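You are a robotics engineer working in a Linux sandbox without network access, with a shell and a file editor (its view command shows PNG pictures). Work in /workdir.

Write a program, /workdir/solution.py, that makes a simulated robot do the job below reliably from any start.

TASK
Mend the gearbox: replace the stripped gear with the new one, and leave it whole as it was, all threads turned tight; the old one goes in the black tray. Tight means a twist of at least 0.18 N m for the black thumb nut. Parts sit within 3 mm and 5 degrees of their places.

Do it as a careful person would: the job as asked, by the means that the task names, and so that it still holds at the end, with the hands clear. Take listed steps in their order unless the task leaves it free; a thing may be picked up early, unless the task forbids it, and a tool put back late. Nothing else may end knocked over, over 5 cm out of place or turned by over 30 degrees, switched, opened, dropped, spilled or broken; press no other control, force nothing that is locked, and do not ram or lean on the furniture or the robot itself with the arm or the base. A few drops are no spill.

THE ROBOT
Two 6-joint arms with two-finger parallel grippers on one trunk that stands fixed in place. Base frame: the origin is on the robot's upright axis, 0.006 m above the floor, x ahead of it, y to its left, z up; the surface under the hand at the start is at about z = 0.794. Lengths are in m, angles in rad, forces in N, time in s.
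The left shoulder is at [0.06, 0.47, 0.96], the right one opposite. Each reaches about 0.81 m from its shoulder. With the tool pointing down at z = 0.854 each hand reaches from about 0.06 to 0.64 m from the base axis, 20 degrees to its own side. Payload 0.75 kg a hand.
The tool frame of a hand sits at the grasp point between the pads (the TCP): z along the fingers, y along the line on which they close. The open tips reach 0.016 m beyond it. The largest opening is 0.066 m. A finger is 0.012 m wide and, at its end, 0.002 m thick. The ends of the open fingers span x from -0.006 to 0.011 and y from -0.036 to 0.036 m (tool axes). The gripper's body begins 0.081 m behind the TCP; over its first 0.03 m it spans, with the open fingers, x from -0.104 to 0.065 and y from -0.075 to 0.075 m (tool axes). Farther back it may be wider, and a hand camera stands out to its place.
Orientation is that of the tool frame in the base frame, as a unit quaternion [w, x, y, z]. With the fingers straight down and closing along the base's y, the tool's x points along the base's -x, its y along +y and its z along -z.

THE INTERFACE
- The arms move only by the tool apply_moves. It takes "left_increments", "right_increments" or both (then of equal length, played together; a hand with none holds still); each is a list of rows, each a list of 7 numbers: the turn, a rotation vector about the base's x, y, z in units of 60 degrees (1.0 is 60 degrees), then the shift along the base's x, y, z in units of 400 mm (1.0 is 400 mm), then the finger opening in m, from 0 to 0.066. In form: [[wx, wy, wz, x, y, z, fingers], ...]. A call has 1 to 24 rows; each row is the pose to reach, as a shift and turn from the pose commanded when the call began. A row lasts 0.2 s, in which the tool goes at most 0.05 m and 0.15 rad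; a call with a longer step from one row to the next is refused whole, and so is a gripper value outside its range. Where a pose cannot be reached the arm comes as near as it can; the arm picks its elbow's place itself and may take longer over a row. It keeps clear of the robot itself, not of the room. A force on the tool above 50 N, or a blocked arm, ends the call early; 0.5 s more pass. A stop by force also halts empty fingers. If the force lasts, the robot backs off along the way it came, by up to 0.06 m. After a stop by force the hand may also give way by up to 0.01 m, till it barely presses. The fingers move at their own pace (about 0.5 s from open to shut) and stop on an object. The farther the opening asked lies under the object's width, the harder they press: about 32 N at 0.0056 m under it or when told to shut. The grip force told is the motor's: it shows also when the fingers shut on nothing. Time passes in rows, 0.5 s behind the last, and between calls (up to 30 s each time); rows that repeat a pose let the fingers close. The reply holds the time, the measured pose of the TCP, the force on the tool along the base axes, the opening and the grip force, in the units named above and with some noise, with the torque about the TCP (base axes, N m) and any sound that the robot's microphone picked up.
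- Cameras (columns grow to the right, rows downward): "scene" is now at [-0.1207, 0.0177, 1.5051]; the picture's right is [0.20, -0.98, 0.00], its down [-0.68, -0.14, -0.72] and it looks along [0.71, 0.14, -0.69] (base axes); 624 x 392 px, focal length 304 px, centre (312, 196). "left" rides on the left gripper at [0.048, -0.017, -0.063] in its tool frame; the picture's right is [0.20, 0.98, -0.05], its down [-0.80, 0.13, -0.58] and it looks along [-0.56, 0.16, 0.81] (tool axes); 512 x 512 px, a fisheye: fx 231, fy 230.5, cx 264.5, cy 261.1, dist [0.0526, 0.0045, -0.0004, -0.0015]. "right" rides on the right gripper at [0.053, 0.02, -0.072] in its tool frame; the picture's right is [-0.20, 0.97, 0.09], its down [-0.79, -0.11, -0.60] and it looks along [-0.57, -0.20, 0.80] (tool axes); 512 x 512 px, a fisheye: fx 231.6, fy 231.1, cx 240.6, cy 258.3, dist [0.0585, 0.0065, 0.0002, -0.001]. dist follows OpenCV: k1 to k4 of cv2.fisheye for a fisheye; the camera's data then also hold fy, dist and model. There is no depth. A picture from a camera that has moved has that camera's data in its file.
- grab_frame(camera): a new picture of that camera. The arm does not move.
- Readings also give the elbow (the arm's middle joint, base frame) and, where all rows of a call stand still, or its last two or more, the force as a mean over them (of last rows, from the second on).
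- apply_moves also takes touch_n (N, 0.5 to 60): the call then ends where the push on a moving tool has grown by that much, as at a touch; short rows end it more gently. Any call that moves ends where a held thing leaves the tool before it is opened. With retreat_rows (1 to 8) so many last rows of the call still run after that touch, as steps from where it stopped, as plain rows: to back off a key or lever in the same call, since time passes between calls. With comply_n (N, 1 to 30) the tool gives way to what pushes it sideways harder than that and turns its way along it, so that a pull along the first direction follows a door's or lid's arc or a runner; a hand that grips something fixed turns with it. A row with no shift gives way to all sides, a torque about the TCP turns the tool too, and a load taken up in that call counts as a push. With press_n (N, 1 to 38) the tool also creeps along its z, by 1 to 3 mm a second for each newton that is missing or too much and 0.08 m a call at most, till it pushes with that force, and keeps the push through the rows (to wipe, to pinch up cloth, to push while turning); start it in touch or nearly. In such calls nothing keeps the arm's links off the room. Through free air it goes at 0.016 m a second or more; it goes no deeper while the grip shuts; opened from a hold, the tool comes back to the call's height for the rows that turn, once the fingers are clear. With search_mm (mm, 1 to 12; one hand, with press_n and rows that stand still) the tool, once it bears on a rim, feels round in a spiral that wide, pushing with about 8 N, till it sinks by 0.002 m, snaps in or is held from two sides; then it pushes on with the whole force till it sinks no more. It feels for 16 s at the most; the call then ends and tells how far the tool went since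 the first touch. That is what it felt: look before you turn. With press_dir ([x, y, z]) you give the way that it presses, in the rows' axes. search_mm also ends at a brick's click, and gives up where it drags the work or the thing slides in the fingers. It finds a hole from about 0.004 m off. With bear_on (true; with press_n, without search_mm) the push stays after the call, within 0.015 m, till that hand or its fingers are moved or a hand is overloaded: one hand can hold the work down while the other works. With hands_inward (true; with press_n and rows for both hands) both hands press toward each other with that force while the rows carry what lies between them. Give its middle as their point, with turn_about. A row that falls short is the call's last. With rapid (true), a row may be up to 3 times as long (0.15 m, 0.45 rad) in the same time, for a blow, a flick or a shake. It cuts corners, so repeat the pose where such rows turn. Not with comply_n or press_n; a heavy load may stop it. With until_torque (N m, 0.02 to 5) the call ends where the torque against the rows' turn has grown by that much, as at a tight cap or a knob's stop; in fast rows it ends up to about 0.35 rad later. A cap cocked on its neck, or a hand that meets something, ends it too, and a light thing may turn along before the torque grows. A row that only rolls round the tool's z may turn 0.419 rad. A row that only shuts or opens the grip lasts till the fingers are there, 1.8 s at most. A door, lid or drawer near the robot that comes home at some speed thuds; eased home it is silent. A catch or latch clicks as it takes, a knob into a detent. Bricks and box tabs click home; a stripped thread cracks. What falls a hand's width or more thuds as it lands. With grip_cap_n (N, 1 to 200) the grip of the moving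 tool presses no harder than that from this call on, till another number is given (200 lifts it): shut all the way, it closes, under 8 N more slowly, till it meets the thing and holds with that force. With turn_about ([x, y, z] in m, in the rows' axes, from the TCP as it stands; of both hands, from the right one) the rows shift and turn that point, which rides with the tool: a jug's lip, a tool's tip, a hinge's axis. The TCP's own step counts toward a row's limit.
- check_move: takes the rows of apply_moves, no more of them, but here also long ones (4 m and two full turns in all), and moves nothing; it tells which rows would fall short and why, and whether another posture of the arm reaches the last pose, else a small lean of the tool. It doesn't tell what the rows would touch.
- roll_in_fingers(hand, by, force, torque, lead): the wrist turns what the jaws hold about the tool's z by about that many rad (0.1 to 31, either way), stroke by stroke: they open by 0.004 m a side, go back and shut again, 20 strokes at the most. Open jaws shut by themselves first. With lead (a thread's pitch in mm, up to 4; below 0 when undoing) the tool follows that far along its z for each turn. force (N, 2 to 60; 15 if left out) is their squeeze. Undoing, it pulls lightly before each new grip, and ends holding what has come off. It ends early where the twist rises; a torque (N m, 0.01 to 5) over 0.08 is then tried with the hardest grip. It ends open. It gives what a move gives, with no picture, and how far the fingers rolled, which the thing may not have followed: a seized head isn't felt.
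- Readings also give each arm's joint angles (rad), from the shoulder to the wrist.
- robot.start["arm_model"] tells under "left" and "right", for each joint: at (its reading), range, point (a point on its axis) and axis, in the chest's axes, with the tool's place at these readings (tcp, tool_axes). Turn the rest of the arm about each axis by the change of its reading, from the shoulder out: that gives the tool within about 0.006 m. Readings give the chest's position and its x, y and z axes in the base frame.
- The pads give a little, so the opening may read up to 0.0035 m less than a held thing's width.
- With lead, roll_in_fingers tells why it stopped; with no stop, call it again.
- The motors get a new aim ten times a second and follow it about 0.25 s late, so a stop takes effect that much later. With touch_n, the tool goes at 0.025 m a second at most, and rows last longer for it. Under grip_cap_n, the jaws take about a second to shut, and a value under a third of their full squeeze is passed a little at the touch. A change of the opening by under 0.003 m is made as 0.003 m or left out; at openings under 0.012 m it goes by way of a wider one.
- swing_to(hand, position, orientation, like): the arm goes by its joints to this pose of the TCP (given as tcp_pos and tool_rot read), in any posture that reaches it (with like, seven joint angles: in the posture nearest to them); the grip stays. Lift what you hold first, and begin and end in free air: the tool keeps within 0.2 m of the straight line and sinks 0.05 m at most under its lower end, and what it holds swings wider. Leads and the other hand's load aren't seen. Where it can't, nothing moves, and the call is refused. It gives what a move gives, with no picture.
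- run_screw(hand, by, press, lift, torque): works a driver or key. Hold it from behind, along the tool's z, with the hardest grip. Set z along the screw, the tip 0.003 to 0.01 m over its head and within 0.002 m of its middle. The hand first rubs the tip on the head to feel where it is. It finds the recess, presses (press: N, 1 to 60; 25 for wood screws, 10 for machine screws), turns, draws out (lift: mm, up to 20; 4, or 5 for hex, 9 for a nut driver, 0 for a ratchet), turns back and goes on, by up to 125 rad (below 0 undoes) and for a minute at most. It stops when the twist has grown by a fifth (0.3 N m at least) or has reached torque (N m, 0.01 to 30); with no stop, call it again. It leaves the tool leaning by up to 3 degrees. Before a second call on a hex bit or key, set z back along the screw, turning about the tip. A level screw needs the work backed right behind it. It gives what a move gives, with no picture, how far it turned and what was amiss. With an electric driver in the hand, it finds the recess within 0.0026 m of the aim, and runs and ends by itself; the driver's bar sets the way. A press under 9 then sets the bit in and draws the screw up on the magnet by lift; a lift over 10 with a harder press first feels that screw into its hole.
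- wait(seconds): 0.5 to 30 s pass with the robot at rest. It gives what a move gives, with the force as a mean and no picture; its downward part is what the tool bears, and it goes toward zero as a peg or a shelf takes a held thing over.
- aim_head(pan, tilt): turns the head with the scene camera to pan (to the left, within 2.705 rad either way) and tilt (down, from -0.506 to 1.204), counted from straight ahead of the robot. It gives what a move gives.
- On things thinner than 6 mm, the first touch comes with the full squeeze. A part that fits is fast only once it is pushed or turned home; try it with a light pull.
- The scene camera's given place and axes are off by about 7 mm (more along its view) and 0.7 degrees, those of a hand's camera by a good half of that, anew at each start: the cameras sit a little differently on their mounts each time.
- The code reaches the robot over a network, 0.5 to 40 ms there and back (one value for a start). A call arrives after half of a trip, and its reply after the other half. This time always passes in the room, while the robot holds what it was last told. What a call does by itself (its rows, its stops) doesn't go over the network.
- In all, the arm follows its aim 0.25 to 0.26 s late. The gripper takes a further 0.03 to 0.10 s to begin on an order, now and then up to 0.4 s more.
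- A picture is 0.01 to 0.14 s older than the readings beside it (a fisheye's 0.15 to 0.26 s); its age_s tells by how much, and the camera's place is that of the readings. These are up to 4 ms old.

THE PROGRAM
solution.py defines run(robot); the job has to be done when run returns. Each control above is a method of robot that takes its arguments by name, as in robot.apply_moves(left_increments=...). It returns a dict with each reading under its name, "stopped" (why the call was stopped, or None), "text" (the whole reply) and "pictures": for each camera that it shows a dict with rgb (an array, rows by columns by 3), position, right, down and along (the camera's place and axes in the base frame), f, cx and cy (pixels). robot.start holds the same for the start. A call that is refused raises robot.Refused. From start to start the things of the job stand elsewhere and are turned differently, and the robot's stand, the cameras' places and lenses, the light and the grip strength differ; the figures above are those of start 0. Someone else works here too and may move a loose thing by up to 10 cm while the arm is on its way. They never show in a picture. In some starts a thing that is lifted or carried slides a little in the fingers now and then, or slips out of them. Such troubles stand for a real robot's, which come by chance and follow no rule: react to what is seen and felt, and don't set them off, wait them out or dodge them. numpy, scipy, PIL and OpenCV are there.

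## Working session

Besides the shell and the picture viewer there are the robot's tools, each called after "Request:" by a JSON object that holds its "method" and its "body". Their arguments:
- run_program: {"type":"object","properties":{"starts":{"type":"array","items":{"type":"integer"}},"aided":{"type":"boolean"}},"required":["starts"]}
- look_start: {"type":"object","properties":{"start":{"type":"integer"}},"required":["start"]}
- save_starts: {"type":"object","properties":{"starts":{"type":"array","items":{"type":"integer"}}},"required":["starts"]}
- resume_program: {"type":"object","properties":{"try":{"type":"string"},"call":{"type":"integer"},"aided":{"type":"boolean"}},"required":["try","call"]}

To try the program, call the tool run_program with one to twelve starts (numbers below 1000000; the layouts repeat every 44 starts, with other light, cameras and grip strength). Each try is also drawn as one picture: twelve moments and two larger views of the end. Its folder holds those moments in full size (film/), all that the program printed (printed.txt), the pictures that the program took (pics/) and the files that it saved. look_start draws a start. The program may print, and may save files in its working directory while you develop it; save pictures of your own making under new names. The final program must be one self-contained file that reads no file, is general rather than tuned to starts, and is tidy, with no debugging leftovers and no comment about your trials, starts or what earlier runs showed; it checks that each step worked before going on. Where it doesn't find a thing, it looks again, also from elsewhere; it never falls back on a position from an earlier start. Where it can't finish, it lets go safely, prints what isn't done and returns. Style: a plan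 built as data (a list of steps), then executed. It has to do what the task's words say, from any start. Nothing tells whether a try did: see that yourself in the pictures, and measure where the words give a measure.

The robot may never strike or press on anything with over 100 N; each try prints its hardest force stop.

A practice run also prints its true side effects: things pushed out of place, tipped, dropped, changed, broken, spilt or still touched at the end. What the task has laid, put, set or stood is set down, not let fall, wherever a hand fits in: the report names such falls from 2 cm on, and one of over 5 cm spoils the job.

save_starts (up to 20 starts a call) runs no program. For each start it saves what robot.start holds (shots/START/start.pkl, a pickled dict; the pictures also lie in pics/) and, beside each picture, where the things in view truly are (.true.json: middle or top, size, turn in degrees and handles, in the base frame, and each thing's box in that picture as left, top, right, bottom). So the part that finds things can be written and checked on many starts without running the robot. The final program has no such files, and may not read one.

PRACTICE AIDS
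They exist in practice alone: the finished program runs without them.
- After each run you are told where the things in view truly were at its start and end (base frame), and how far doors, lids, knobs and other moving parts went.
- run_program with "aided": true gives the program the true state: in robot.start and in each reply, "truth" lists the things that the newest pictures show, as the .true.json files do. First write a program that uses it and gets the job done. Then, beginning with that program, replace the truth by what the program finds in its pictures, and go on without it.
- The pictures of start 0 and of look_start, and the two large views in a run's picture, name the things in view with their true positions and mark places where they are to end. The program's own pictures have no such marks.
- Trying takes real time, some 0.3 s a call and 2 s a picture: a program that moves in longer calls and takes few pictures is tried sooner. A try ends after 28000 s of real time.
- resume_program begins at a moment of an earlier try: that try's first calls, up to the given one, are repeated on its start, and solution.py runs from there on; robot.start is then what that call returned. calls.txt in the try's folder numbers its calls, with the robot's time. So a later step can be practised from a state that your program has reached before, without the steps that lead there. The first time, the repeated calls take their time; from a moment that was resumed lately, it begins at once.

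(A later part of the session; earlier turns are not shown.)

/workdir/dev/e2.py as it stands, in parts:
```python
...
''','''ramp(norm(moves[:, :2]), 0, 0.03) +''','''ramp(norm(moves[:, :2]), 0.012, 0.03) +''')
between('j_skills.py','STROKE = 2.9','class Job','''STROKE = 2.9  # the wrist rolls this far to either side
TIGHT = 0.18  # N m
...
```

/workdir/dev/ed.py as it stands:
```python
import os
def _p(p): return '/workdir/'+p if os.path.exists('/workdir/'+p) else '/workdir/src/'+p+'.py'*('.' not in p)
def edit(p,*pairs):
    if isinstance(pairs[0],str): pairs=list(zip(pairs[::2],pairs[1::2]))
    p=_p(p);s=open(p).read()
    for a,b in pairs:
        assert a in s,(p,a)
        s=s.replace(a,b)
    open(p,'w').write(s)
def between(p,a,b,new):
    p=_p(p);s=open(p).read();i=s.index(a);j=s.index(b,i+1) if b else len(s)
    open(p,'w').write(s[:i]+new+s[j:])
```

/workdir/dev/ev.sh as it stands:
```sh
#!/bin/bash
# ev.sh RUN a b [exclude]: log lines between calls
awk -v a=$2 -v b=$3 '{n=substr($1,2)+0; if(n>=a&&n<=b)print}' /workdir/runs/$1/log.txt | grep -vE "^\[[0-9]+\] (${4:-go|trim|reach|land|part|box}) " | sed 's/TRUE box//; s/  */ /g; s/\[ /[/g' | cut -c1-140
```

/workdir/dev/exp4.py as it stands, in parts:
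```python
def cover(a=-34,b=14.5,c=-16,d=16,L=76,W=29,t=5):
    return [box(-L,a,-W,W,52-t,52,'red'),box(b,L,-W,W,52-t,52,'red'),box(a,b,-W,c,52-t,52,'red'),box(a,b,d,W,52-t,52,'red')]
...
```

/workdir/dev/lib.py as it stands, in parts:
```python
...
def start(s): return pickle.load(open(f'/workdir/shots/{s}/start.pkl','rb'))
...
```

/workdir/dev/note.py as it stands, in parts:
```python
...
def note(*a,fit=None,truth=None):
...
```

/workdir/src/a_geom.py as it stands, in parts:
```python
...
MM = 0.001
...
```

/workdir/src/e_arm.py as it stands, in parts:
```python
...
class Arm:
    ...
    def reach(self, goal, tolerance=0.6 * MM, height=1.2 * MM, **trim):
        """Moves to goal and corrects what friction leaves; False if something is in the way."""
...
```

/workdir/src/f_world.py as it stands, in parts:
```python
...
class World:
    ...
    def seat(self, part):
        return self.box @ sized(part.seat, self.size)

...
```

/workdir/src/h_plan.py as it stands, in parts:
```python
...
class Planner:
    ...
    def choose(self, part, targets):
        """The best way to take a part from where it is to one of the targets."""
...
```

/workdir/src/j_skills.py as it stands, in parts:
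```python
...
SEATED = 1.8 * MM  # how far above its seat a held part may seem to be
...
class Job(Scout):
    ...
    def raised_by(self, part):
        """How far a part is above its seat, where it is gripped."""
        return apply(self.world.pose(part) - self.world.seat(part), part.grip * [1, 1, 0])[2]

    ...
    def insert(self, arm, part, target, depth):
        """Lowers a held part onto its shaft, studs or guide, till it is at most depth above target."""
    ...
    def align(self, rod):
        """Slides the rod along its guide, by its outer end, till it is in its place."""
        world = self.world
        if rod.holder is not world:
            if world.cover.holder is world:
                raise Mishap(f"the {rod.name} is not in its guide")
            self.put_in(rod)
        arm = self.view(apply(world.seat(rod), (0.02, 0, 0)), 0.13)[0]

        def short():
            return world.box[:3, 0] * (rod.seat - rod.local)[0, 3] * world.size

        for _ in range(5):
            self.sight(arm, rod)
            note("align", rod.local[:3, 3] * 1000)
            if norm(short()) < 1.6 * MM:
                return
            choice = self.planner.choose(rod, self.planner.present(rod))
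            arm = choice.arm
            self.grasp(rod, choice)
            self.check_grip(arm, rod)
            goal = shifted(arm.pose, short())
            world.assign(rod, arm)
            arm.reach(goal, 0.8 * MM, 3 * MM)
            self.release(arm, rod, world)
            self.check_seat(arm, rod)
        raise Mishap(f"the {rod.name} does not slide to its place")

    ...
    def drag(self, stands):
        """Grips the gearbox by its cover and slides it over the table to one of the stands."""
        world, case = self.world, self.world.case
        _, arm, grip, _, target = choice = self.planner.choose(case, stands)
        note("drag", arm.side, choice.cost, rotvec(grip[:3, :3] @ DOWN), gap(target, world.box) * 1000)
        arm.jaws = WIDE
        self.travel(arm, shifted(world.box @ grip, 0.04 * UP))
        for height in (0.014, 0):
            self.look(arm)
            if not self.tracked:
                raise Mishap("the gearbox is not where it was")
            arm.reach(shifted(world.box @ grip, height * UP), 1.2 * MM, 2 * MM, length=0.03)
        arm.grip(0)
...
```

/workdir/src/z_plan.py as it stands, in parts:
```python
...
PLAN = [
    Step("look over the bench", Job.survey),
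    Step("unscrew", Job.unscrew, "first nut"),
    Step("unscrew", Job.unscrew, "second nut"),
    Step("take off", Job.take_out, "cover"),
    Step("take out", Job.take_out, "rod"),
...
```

View /workdir/dev/m.png

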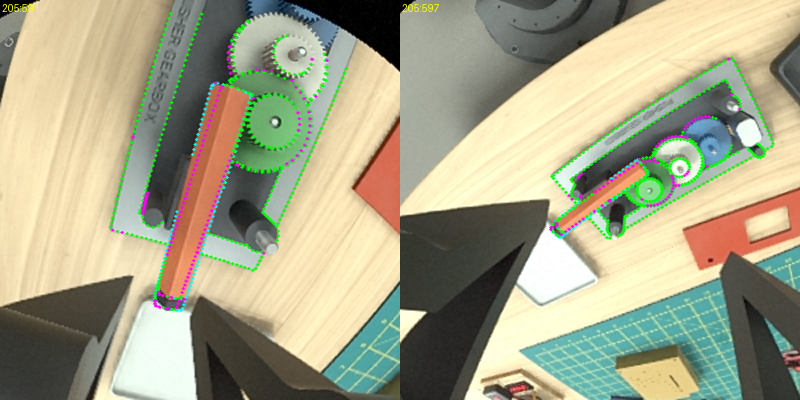

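```bash
cd /workdir/dev; ./ev.sh 041_start205 578 590 'land|box|merits|part' | cut -c1-110;  ./ev.sh 041_start205 611 690 'go|trim|land|box|merits|reach|look' | uniq -w 14| cut -c1-110 | head -30
```

```text
[578] go [0.2 23.7 11.5 2.3 -4.5 -3.9] -0.62 1.57
[578] reach [-0.5 0.7 -1.7 3.6 1.3 -2.9] [0.2 22. 9. 2.3 -4. -3.9]
[579] go [1.9 16.4 12.4 -1.8 -4.7 -2.3] -0.63 1.16
[579] reach [-0. 0.3 2.1 -1.3 -2.7 1.2] [1.9 16.4 9. -1.8 -4. -2.3]
[580] go [2.2 -27.1 10.6 -2.5 -3.8 5.4] -0.63 -0.11
[580] reach [-0. -0.2 2.4 -3.4 -0.7 4.5] [2.2 -22. 9. -2.5 -3.8 4. ]
[581] go [0. -21.7 9.6 2.5 -3.1 0.7] -0.62 0.91
[581] reach [-0.1 0.2 -0.3 -0.2 1.3 -2.3] [0. -21.7 9. 2.5 -3.1 0.7]
[581] trim [-0.1 0.2 -0.1] [0. -21.7 9. 2.5 -3.1 0.7]
[583] go [4.1 27.8 -19.9 2.9 9. 3.4] -0.62 -0.0213
[583] reach [0.3 -1.7 0. 0.1 -0.2 -1.8] [2.5 22. -9. 2.9 4. 3.4]
[583] trim [0.3 -1.7 -0. ] [2.5 22. -9. 2.9 4. 3.4]
[585] go [-6.8 24.7 17.6 2. -3.4 -6.7] -0.61 5.67
[585] reach [0.2 4. -4.2 10.2 6.1 0.9] [-6.8 24.7 17.6 2. -3.4 -6.7]
[586] blocked
[589] go [0. -32.3 9.9 -1.7 -10.1 5.5] -0.61 -2.29
[624] part rod 133 0.96 [0.5 0.3 -0.3 -4.1 -3. 1.8 38.3]
[624] seated rod [0.5 0.3 -0.4 -4.1 -3. 1.8]
[626] part rod 132 0.95 [-0. 0. -0.3 -2.9 -2.5 -0.5 39.2]
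[626] align [56. -9.3 34.2]
[627] CHECKPOINT 11 call 627 t 773.8 cpu 52
[627] choice cover left 0.46 [0. 0. 0.] [418.2 127.3 834.6]
[632] part cover 239 0.99 [-1.7 -2. -2.9 0.3 -0. -11.4 -0. ]
[635] part cover 299 1.0 [-0.2 -0.1 -0. -1.2 -0.8 0.8 -0. ]
[645] part cover 307 0.99 [-0. -0.2 1.1 -13.5 7.9 -2.9 -0. ]
[645] hold 0.0551 [2. -0.1 14.9] [-13.5 -1. -3. ] True
[645] bite cover 5.55
[648] part cover 309 0.92 [0. -0.2 0. -12.9 -0.4 -3.9 -0. ]
[648] hold 0.0554 [2. -0.1 14.9] [-12.9 -1.4 -3.9] True
[653] part cover 309 0.99 [-0. -0.1 -0.1 -21.4 -0.2 -2.8 -0. ]
[653] hold 0.0554 [2. -0. 15.1] [-21.4 -1.6 -2.8] True
[658] part cover 309 0.99 [0. -0.1 -0. -18.1 1. -2.8 -0. ]
[658] hold 0.0554 [1.9 -0.1 15.1] [-18.1 -0.6 -2.9] True
[669] down 0 -1.1 [-0.3 -0.2 1.1 -1.8 -3.4 0.2]
[671] part cover 306 0.96 [0. -0.1 -0. -18.8 -2.7 -2.6 -0. ]
[671] hold 0.0554 [1.9 -0.1 15.1] [-18.8 -3.4 -2.7] True
[671] seen -0.43 [0.4 -0.5 0.4 -0.8 11.5 -5.7]
[676] part cover 275 0.87 [0.6 0.2 -0.1 0.3 -1.8 -9.3 -0. ]
[676] seated cover [0.6 0.2 -0.1 0.3 -1.8 -9.3]
[677] CHECKPOINT 12 call 677 t 826.8 cpu 55
[677] choice first nut left 0.39 [0. 0. 0.] [389.4 186. 839.6]
[682] part first nut 59 1.0 [-1.7 0.1 -4.2 0.1 -0.1 0. -0. ]
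[686] part first nut 61 1.0 [0.3 -0.3 -1.2 -0. 0.9 0. 0. ]
[690] part first nut 38 0.95 [0.1 0. -0.6 -1.5 15.6 -0. -0. ]
[690] hold 0.0229 [-0.4 0. 20. ] [-1.5 15.4 -0. ] False
[690] bite first nut 9.74
```

```bash
cd /workdir/dev; python3 - <<'E'
from ed import *
edit('j_skills','''            arm.reach(goal, 0.8 * MM, 3 * MM)
''','''            arm.reach(goal, 0.8 * MM, 3 * MM)
            if self.raised_by(rod) > 2.5 * MM and world.cover.holder is not world:
                self.insert(arm, rod, world.seat(rod), SEATED)
''')
E
cd ..; cat build.sh; cat src/a_geom.py | head -50; cat src/g_bench.py; grep -n "note" src/[a-d]*.py
```

```text
#!/bin/bash
cd /workdir; cat src/[a-y]_*.py "$@" > solution.py; python3 -m py_compile solution.py
from collections import namedtuple
from contextlib import suppress

import cv2
import numpy as np
from scipy import ndimage
from scipy.linalg import block_diag
from scipy.spatial import ConvexHull
from scipy.spatial.transform import Rotation

MM = 0.001
UP = np.array([0.0, 0.0, 1.0])
EDGE_NOISE = 0.7  # pixels


class Failure(Exception):
    """A step cannot be done."""


class Mishap(Exception):
    """Something went wrong that another attempt may put right."""


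# ---------------------------------------------------------------- geometry

def rot(vector):
    return cv2.Rodrigues(np.asarray(vector, float))[0]


def rotvec(matrix):
    return Rotation.from_matrix(matrix).as_rotvec()


def frame(rotation=None, origin=(0, 0, 0)):
    pose = np.eye(4)
    if rotation is not None:
        pose[:3, :3] = rotation
    pose[:3, 3] = origin
    return pose


def level(origin, yaw=0.0):
    """An upright frame."""
    return frame(rot(UP * yaw), origin)


def inv(pose):
    return frame(pose[:3, :3].T, -pose[:3, :3].T @ pose[:3, 3])


class Bench:
    """A map of the bench from an overview: where its bare top is, and where something may stand."""

    CELL, HALF = 4 * MM, 0.6
    BULKY, TALL = 0.06, 0.27  # the half width from which a thing may be tall, and how tall

    def __init__(self, view, world):
        camera = view.pose
        self.eye = camera[:3, 3]
        self.points, rgb, seen = top_view(view, camera, world.box[:3, 3], self.HALF, self.CELL)
        things = [(BODY, world.box)] + [(part.solids, world.pose(part)) for part in world.parts + world.trays
                                        if part.local is not None]
        things = [(solids, scaled(inv(camera) @ pose, world.size)) for solids, pose in things]
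        known = hidden(things, apply(inv(camera), self.points.reshape(-1, 3))).reshape(seen.shape)
        known = ndimage.binary_dilation(known, iterations=3)
        r, g, b = np.moveaxis(np.log(cv2.medianBlur(rgb, 3) + 12.0), -1, 0)
        tone = np.dstack([1.5 * (r - g), g - b, 0.3 * g])
        tone -= np.median(tone[ndimage.binary_dilation(known, iterations=6) & ~known], 0)
        even = norm(ndimage.morphological_gradient(cv2.GaussianBlur(tone, (0, 0), 0.8), (3, 3, 1))) < 0.05
        glare = seen & ~known & even & (tone[..., 2] > 0.02)
        bare = ndimage.binary_opening(seen & ~known & (norm(tone) < 0.18), iterations=2)
        bare |= ndimage.binary_propagation(bare & glare, mask=ndimage.binary_opening(glare, iterations=2))
        mat = tone[..., 0] < min(0.55 * np.percentile(tone[seen, 0], 8), -0.4)
        mat = seen & ~known & ndimage.binary_closing(mat, iterations=2)
        bare |= known & (ndimage.distance_transform_edt(~bare) < ndimage.distance_transform_edt(~mat))
        bare = ndimage.binary_opening(ndimage.binary_closing(bare, iterations=2), iterations=3)
        regions = ndimage.label(bare)[0]
        bare = regions == np.bincount(regions[known & bare], minlength=2)[1:].argmax() + 1
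        clutter = ndimage.binary_opening(~(bare | mat | known), iterations=3)
        bare = ndimage.binary_fill_holes(bare) & ~clutter
        bare &= np.roll(bare, 4, 0)  # the front face looks like the top
        self.from_clutter, self.from_edge = self.depth(~clutter), self.depth(bare)
        self.from_bulk = self.depth(self.from_clutter > -self.BULKY) - self.BULKY

    def shift(self, by):
        self.eye, self.points = self.eye + by, self.points + by

    def depth(self, mask):
        return (ndimage.distance_transform_edt(mask) - ndimage.distance_transform_edt(~mask)) * self.CELL

    def lookup(self, grid, points):
        cells = np.clip(np.rint((points - self.points[0, 0]) / self.CELL).astype(int), 0, len(grid) - 1)
        return grid[cells[..., 0], cells[..., 1]]

    def inside(self, points):
        """How far points lie within the bare top."""
        return self.lookup(self.from_edge, points)

    def room(self, points, high=False):
        """How far points are from unknown things: those leave the top hidden both below and behind."""
        rays, grid = points - self.eye, self.from_bulk if high else self.from_clutter
        behind = self.eye + rays * (self.points[0, 0, 2] - self.eye[2]) / rays[..., 2:]
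        above = points[..., 2] - self.points[0, 0, 2] - self.TALL
        return np.max([self.lookup(grid, points), self.lookup(grid, behind), above], 0)


src/c_fit.py:255:    note("merits", np.array([100 * merit for merit, _ in ranked[:4]]))
```

```bash
cd /workdir/dev; python3 - <<'E'
from ed import *
edit('j_skills','''        _, arm, grip, _, target = choice = self.planner.choose(case, stands)
        note("drag", arm.side, choice.cost, ''','''        _, arm, grip, _, target = self.planner.choose(case, stands)
        note("drag", arm.side, ''')
edit('a_geom','from collections import namedtuple\n','''"""Replaces the stripped gear of the gearbox.

Things are found by fitting models of their edges to the pictures. The same fits calibrate the arms, whose
readings are some millimetres off. PLAN, at the end, lists the steps; each checks its own result.
"""
from collections import namedtuple
''')
E
cd ..; cat > final.sh <<'E'
#!/bin/bash
cd /workdir; cat src/*.py | grep -vE '^\s*note\(|# note$' > ${1:-solution.py}; python3 dev/lint.py ${1:-solution.py}
E
chmod +x final.sh; cat > dev/lint.py <<'E'
import ast,sys,re,builtins,symtable
s=open(sys.argv[1]).read();t=ast.parse(s)
top=symtable.symtable(s,'x','exec');G={x.get_name() for x in top.get_symbols() if x.is_assigned() or x.is_imported() or x.is_namespace()}
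def walk(tb):
    for x in tb.get_symbols():
        if x.is_global() and x.get_name() not in G and not hasattr(builtins,x.get_name()):print('undefined',x.get_name(),tb.get_name())
    for c in tb.get_children():walk(c)
walk(top)
names=G|{n.name for n in ast.walk(t) if isinstance(n,ast.FunctionDef)}|{n.attr for n in ast.walk(t) if isinstance(n,ast.Attribute) and isinstance(n.ctx,ast.Store)}
for n in sorted(names):
    if len(re.findall(r'\b'+n+r'\b',s))<2 and n not in('run','__init__'):print('unused',n)
for f in ast.walk(t):
    if isinstance(f,ast.FunctionDef):
        N=[n for n in ast.walk(f) if isinstance(n,ast.Name)];L={n.id for n in N if isinstance(n.ctx,ast.Load)}
        for v in ({n.id for n in N}|{a.arg for a in f.args.args})-L-{'_','self'}:print('unused local',v,f.name)
for i,l in enumerate(s.split('\n'),1):
    if len(l)>120:print('long',i,len(l))
    if l!=l.rstrip():print('trailing',i)
if re.search(r'\n{4}',s):print('blank runs')
print(s.count('\n'),'lines')
E
./final.sh /tmp/final.py; python3 -m pyflakes --version
```

```text
long 460 121
long 841 121
long 895 121
long 1006 121
long 1035 122
long 1272 122
long 1448 123
blank runs
2219 lines
python3.13: No module named pyflakes
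```

```bash
cd /workdir; for n in 460 841 895 1006 1035 1272 1448; do sed -n "$((n-1)),$((n+1))p" /tmp/final.py; echo --; done; python3 - <<'E'
import re
s=open('/tmp/final.py').read()
for m in re.finditer(r'\n{4}',s):print(s[:m.start()].count('\n'),s[m.end():m.end()+90])
for m in re.finditer(r'[^\n]\n\n?(def |class |# ---)',s):print('gap',s[:m.start()].count('\n'),s[m.end():m.end()+50])
E
sed -n 50,110p src/a_geom.py; cat src/b_view.py src/d_models.py
```

```text
         box(-34, 13.6, -29, -15.8, 2.2, 5, "red"), box(-34, 13.6, 15.8, 29, 2.2, 5, "red")]
NUT = [disc(0, 0, 12.5, 4.7, 14, "black"), disc(0, 0, 7, 0, 4.7, "black"), mark(3.1, 14, "black"), mark(3.1, 0, "black")]
ROD = [bar(-46.3, 40, "orange"), bar(40, 46.3, "black"), box(-46.3, -10, 4, 5.35, 0.8, 9.9, "orange")]
--
        self.arms = list(self.slots)
        self.nuts = [Part(f"{name} nut", NUT, [("black", (0, 0, 11), (12.5, 12.5))], 14, (*stud, 52), 7, (0, 0, 5.5), 25)
                     for name, stud in zip(("first", "second"), STUDS)]
--
        """How far points are from the gearbox and from the things on the table."""
        blocks = [(part.local, part.half * self.scale(part) / self.size, part.height) for part in self.parts + self.trays
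                  if part.holder is None and part.local is not None and part not in ignore]
--
        fit = max(fits, key=lambda fit: fit.share - 0.005 * fit.surprise)
        if fit.share < (GOOD if search or fit.surprise > 4 else FAIR) or fit.surprise > 12 or search and fit.count < 100:
            self.covariance = before
--
        """How well hand pictures show a part near the best of the guesses, and its pose there."""
        sights = [(shot.view, inv(arm.pose_at(shot.angles) @ arm.mount), self.screens(arm, shot, part)) for shot in shots]
        tumbled, finds = spread is TUMBLED, [(0.0, 0.0, None)]
--
            tilt = max(part.upset - by, 0) * part.round
            tipped = part.resting(rot((0, tilt, 0) if part.round else (-np.sign(part.upset) * by, 0, 0)), self.world.size)
            choice = self.choose(part, Stands(stands.poses @ tipped, costs, stands.ignore))
--
        share, pose = 0.0, None
        for wider, reaches, doubt, gain in ((spread, CLOSE, 1, 0), (spread, NEAR, 0.95, 0.04), (spread, WIDER, 0.97, 0.03),
                                            (3 * spread + np.repeat([MM, 0], 3), WIDER, 0.75, 0.12)):
--
340 def top_view(view, camera, centre, half, cell):
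    """Points of a level grid round centre
gap 28 rot(vector):
    return cv2.Rodrigues(np.asarray(v
gap 106 View:
    """A picture with its lens model and the
gap 407 finger(side, paint):
    """One finger, in tool ax
gap 2162 --------------------------------------------------


def inv(pose):
    return frame(pose[:3, :3].T, -pose[:3, :3].T @ pose[:3, 3])


def apply(pose, points):
    return np.asarray(points, float) @ pose[:3, :3].T + pose[:3, 3]


def shifted(pose, shift):
    return frame(pose[:3, :3], pose[:3, 3] + shift)


def nudge(six):
    """The motion given by a shift and a rotation vector."""
    return frame(rot(six[3:6]), six[:3])


def gap(goal, pose):
    """Shift and turn, in outer axes, that take pose to goal."""
    return np.r_[goal[:3, 3] - pose[:3, 3], rotvec(goal[:3, :3] @ pose[:3, :3].T)]


def moved(pose, six):
    return frame(rot(six[3:]) @ pose[:3, :3], pose[:3, 3] + six[:3])


def sized(pose, size):
    """A pose within a model, for that model at the given size."""
    return frame(pose[:3, :3], pose[:3, 3] * size)


def bearing(vectors):
    return np.arctan2(vectors[..., 1], vectors[..., 0])


def yaw_of(pose):
    return bearing(pose[:3, 0])


def tilt_of(pose):
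    return np.arccos(np.clip(abs(pose[2, 2]), 0, 1))


def wrap(angle):
    return (angle + np.pi) % (2 * np.pi) - np.pi


def norm(vectors):
    return np.linalg.norm(vectors, axis=-1)


def unit(vectors):
    return vectors / np.maximum(norm(vectors), 1e-12)[..., None]


# ---------------------------------------------------------------- pictures

class View:
    """A picture with its lens model and the camera's pose as the robot reads it."""

    def __init__(self, picture):
        self.rgb = cv2.GaussianBlur(picture["rgb"].astype(np.float32), (0, 0), 0.6)
        axes = np.column_stack([picture["right"], picture["down"], picture["along"]])
        self.pose = frame(Rotation.from_matrix(axes).as_matrix(), picture["position"])
        self.focal = np.array([picture["f"], picture.get("fy", picture["f"])])
        self.centre = np.array([picture["cx"], picture["cy"]]) - 0.5
        self.fisheye = picture.get("model") == "fisheye"
        self.dist = np.r_[np.asarray(picture["dist"])[::-1], 1.0] if self.fisheye else None

    def project(self, points):
        """Pixels of points given in the camera's axes."""
        if not self.fisheye:
            return points[..., :2] / np.maximum(points[..., 2:], 1e-6) * self.focal + self.centre
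        side = np.maximum(np.hypot(points[..., 0], points[..., 1]), 1e-12)
        angle = np.minimum(np.arctan2(side, points[..., 2]), 1.6)
        bent = angle * np.polyval(self.dist, angle ** 2)
        return points[..., :2] * (bent / side)[..., None] * self.focal + self.centre

    def rays(self, pixels):
        """Unit rays, in the camera's axes, through pixels."""
        flat = (np.asarray(pixels, float) - self.centre) / self.focal
        bent = np.maximum(norm(flat), 1e-12)
        angle = np.arctan(bent)
        for _ in range(8 if self.fisheye else 0):
            angle = bent / np.polyval(self.dist, np.minimum(angle, 1.4) ** 2)
        return np.concatenate([flat * (np.sin(angle) / bent)[..., None], np.cos(angle)[..., None]], -1)

    def shows(self, pixels, margin=6):
        size = np.array(self.rgb.shape[1::-1])
        inside = np.all((pixels > margin) & (pixels < size - 1 - margin), -1)
        return inside & (norm(pixels - self.centre) < 245 - margin) if self.fisheye else inside

    def sample(self, pixels, image=None):
        """Colours at a two-dimensional array of pixels."""
        image = self.rgb if image is None else image
        return cv2.remap(image, pixels.astype(np.float32), None, cv2.INTER_LINEAR,
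                         borderMode=cv2.BORDER_REPLICATE)


# ---------------------------------------------------------------- models (mm)

def finger(side, paint):
    """One finger, in tool axes, with its pad at y = 0."""
    blade = [(8.7, 0, 16), (-1, 0, 16), (8.7, 2.15, 16), (-1, 2, 16),
             (17.9, 21.6, -29.2), (21, 1.5, -29.2), (-17.2, 4.4, -29.2), (-15, 20, -29.2)]
    knuckle = [(x, y, z) for x, z in ((-17, -29), (18, -29), (27, -37), (30, -44), (26, -66), (-30, -66))
               for y in (4.5, 25)]
    flip = np.array([1, side, 1])
    return [Solid(blade * flip, paint), Solid(knuckle * flip)]


FINGERS = {side: finger(side, "black") for side in (1, -1)}


def fingers(mount, opening):
    """Both fingers as things in the axes of the hand's camera."""
    return [(FINGERS[side], inv(mount) @ frame(None, (0, side * opening / 2, 0))) for side in (1, -1)]


def mark(radius, z, paint):
    """A round face or bore, which hides nothing."""
    return disc(0, 0, radius, z - 0.01, z, paint, False)


def gear(pinion, paint):
    """A wheel under a pinion."""
    return [disc(0, 0, 20.4, 0, 6, paint), disc(0, 0, pinion + 0.4, 6, 18, paint), mark(19.6, 6, "toothed"),
            mark(pinion - 0.4, 18, "toothed"), mark(2.05, 18, "hole"), mark(2.05, 0, "hole")]


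def bar(x0, x1, paint):
    """A length of the rod, whose long edges are rounded."""
    section = [(4.1, 0), (4.9, 0.9), (4.9, 9.9), (4.1, 10.8)]
    return Solid([(x, side * y, z) for x in (x0, x1) for side in (1, -1) for y, z in section], paint)


def tray(height, paint):
    return [box(-48.2, 48.2, -48.2, 48.2, 0, height, paint)]


STUDS = [(-64, -19), (60, 19)]
SHAFTS = [(-38, 6), (-10, 6), (18, 6)]
BODY = [box(-89.5, 89.5, -41.5, 41.5, 9.29, 9.3, "grey"), box(-76.2, 76.2, -29.1, 29.1, 10.8, 13, "dark"),
        disc(66, -24, 4, 13, 47, "dark"), disc(-68, 23, 4, 13, 47, "dark"),
        box(-73, -55, -5, 17, 13, 45), box(41, 71, -17.3, -1.2, 13, 35),
        box(41, 71, -17.3, -15.3, 35, 39), box(41, 71, -3.2, -1.2, 35, 39),
        disc(-38, 6, 20.3, 14, 20, "blue"), disc(-38, 6, 8.3, 20, 32, "blue"),
        *[disc(x, y, 7, 13, 47, "dark") for x, y in STUDS], *[disc(x, y, 2.6, 47, 59) for x, y in STUDS],
        *[disc(x, y, 3.3, 13, 47.5) for x, y in SHAFTS[1:]]]
COVER = [box(-76, -34, -29, 29, 2.2, 5, "red"), box(13.6, 76, -29, 29, 2.2, 5, "red"),
         box(-34, 13.6, -29, -15.8, 2.2, 5, "red"), box(-34, 13.6, 15.8, 29, 2.2, 5, "red")]
NUT = [disc(0, 0, 12.5, 4.7, 14, "black"), disc(0, 0, 7, 0, 4.7, "black"), mark(3.1, 14, "black"), mark(3.1, 0, "black")]
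ROD = [bar(-46.3, 40, "orange"), bar(40, 46.3, "black"), box(-46.3, -10, 4, 5.35, 0.8, 9.9, "orange")]
BLACK_TRAY, WHITE_TRAY = tray(23, "charcoal"), tray(10, "white")
```

```bash
cd /workdir && cat final.sh && ./final.sh /tmp/final.py; wc -l /tmp/final.py; awk 'length>120 {print FILENAME": "FNR": "$0}' src/*.py; ls src
```

```text
#!/bin/bash
cd /workdir; cat src/*.py | grep -vE '^\s*note\(|# note$' > ${1:-solution.py}; python3 dev/lint.py ${1:-solution.py}
long 460 121
long 841 121
long 895 121
long 1006 121
long 1035 122
long 1272 122
long 1448 123
blank runs
2219 lines
2219 /tmp/final.py
src/d_models.py: 53: NUT = [disc(0, 0, 12.5, 4.7, 14, "black"), disc(0, 0, 7, 0, 4.7, "black"), mark(3.1, 14, "black"), mark(3.1, 0, "black")]
src/f_world.py: 90:         self.nuts = [Part(f"{name} nut", NUT, [("black", (0, 0, 11), (12.5, 12.5))], 14, (*stud, 52), 7, (0, 0, 5.5), 25)
src/f_world.py: 144:         blocks = [(part.local, part.half * self.scale(part) / self.size, part.height) for part in self.parts + self.trays
src/f_world.py: 235:         note("box", arm.side, reaches[0], fit.count, round(fit.share, 2), round(fit.surprise, 1), (gain @ fit.x[:len(known)])[:5] * 1000, fit=fit)
src/f_world.py: 257:         if fit.share < (GOOD if search or fit.surprise > 4 else FAIR) or fit.surprise > 12 or search and fit.count < 100:
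src/f_world.py: 286:         sights = [(shot.view, inv(arm.pose_at(shot.angles) @ arm.mount), self.screens(arm, shot, part)) for shot in shots]
src/h_plan.py: 121:             tipped = part.resting(rot((0, tilt, 0) if part.round else (-np.sign(part.upset) * by, 0, 0)), self.world.size)
src/i_job.py: 81:         for wider, reaches, doubt, gain in ((spread, CLOSE, 1, 0), (spread, NEAR, 0.95, 0.04), (spread, WIDER, 0.97, 0.03),
src/j_skills.py: 33:         note("hold", arm.opening, part.local[:3, 3] * 1000, rotvec(DOWN @ part.local[:3, :3]) * 1000, self.tracked, truth=self.world)
src/j_skills.py: 170:             note("choice", part.name, choice.arm.side, choice.cost, rotvec(choice.grip[:3, :3] @ DOWN), choice.target[:3, 3] * 1000)
src/j_skills.py: 175:                 note("relay", part.name, relay.arm.side, relay.cost, rotvec(relay.grip[:3, :3] @ DOWN), relay.target[:3, 3] * 1000)
src/j_skills.py: 188:             note("choice", part.name, choice.arm.side, choice.cost, rotvec(choice.grip[:3, :3] @ DOWN), choice.target[:3, 3] * 1000)
src/j_skills.py: 326:         note("nut", round(self.raised_by(nut) * 1000, 2), share, nut.local[:3, 3] * 1000, self.leeway(arm, nut) * 1000, gap(world.box, before)[5])
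src/j_skills.py: 546:             note("retrieve", part.name, part.upset, choice.arm.side, choice.cost, [round(tilt_of(p @ choice.grip), 2) for p in choice[3:]], choice.target[:3, 3] * 1000)
a_geom.py
b_view.py
c_fit.py
d_models.py
e_arm.py
f_world.py
g_bench.py
h_plan.py
i_job.py
j_skills.py
z_plan.py
```

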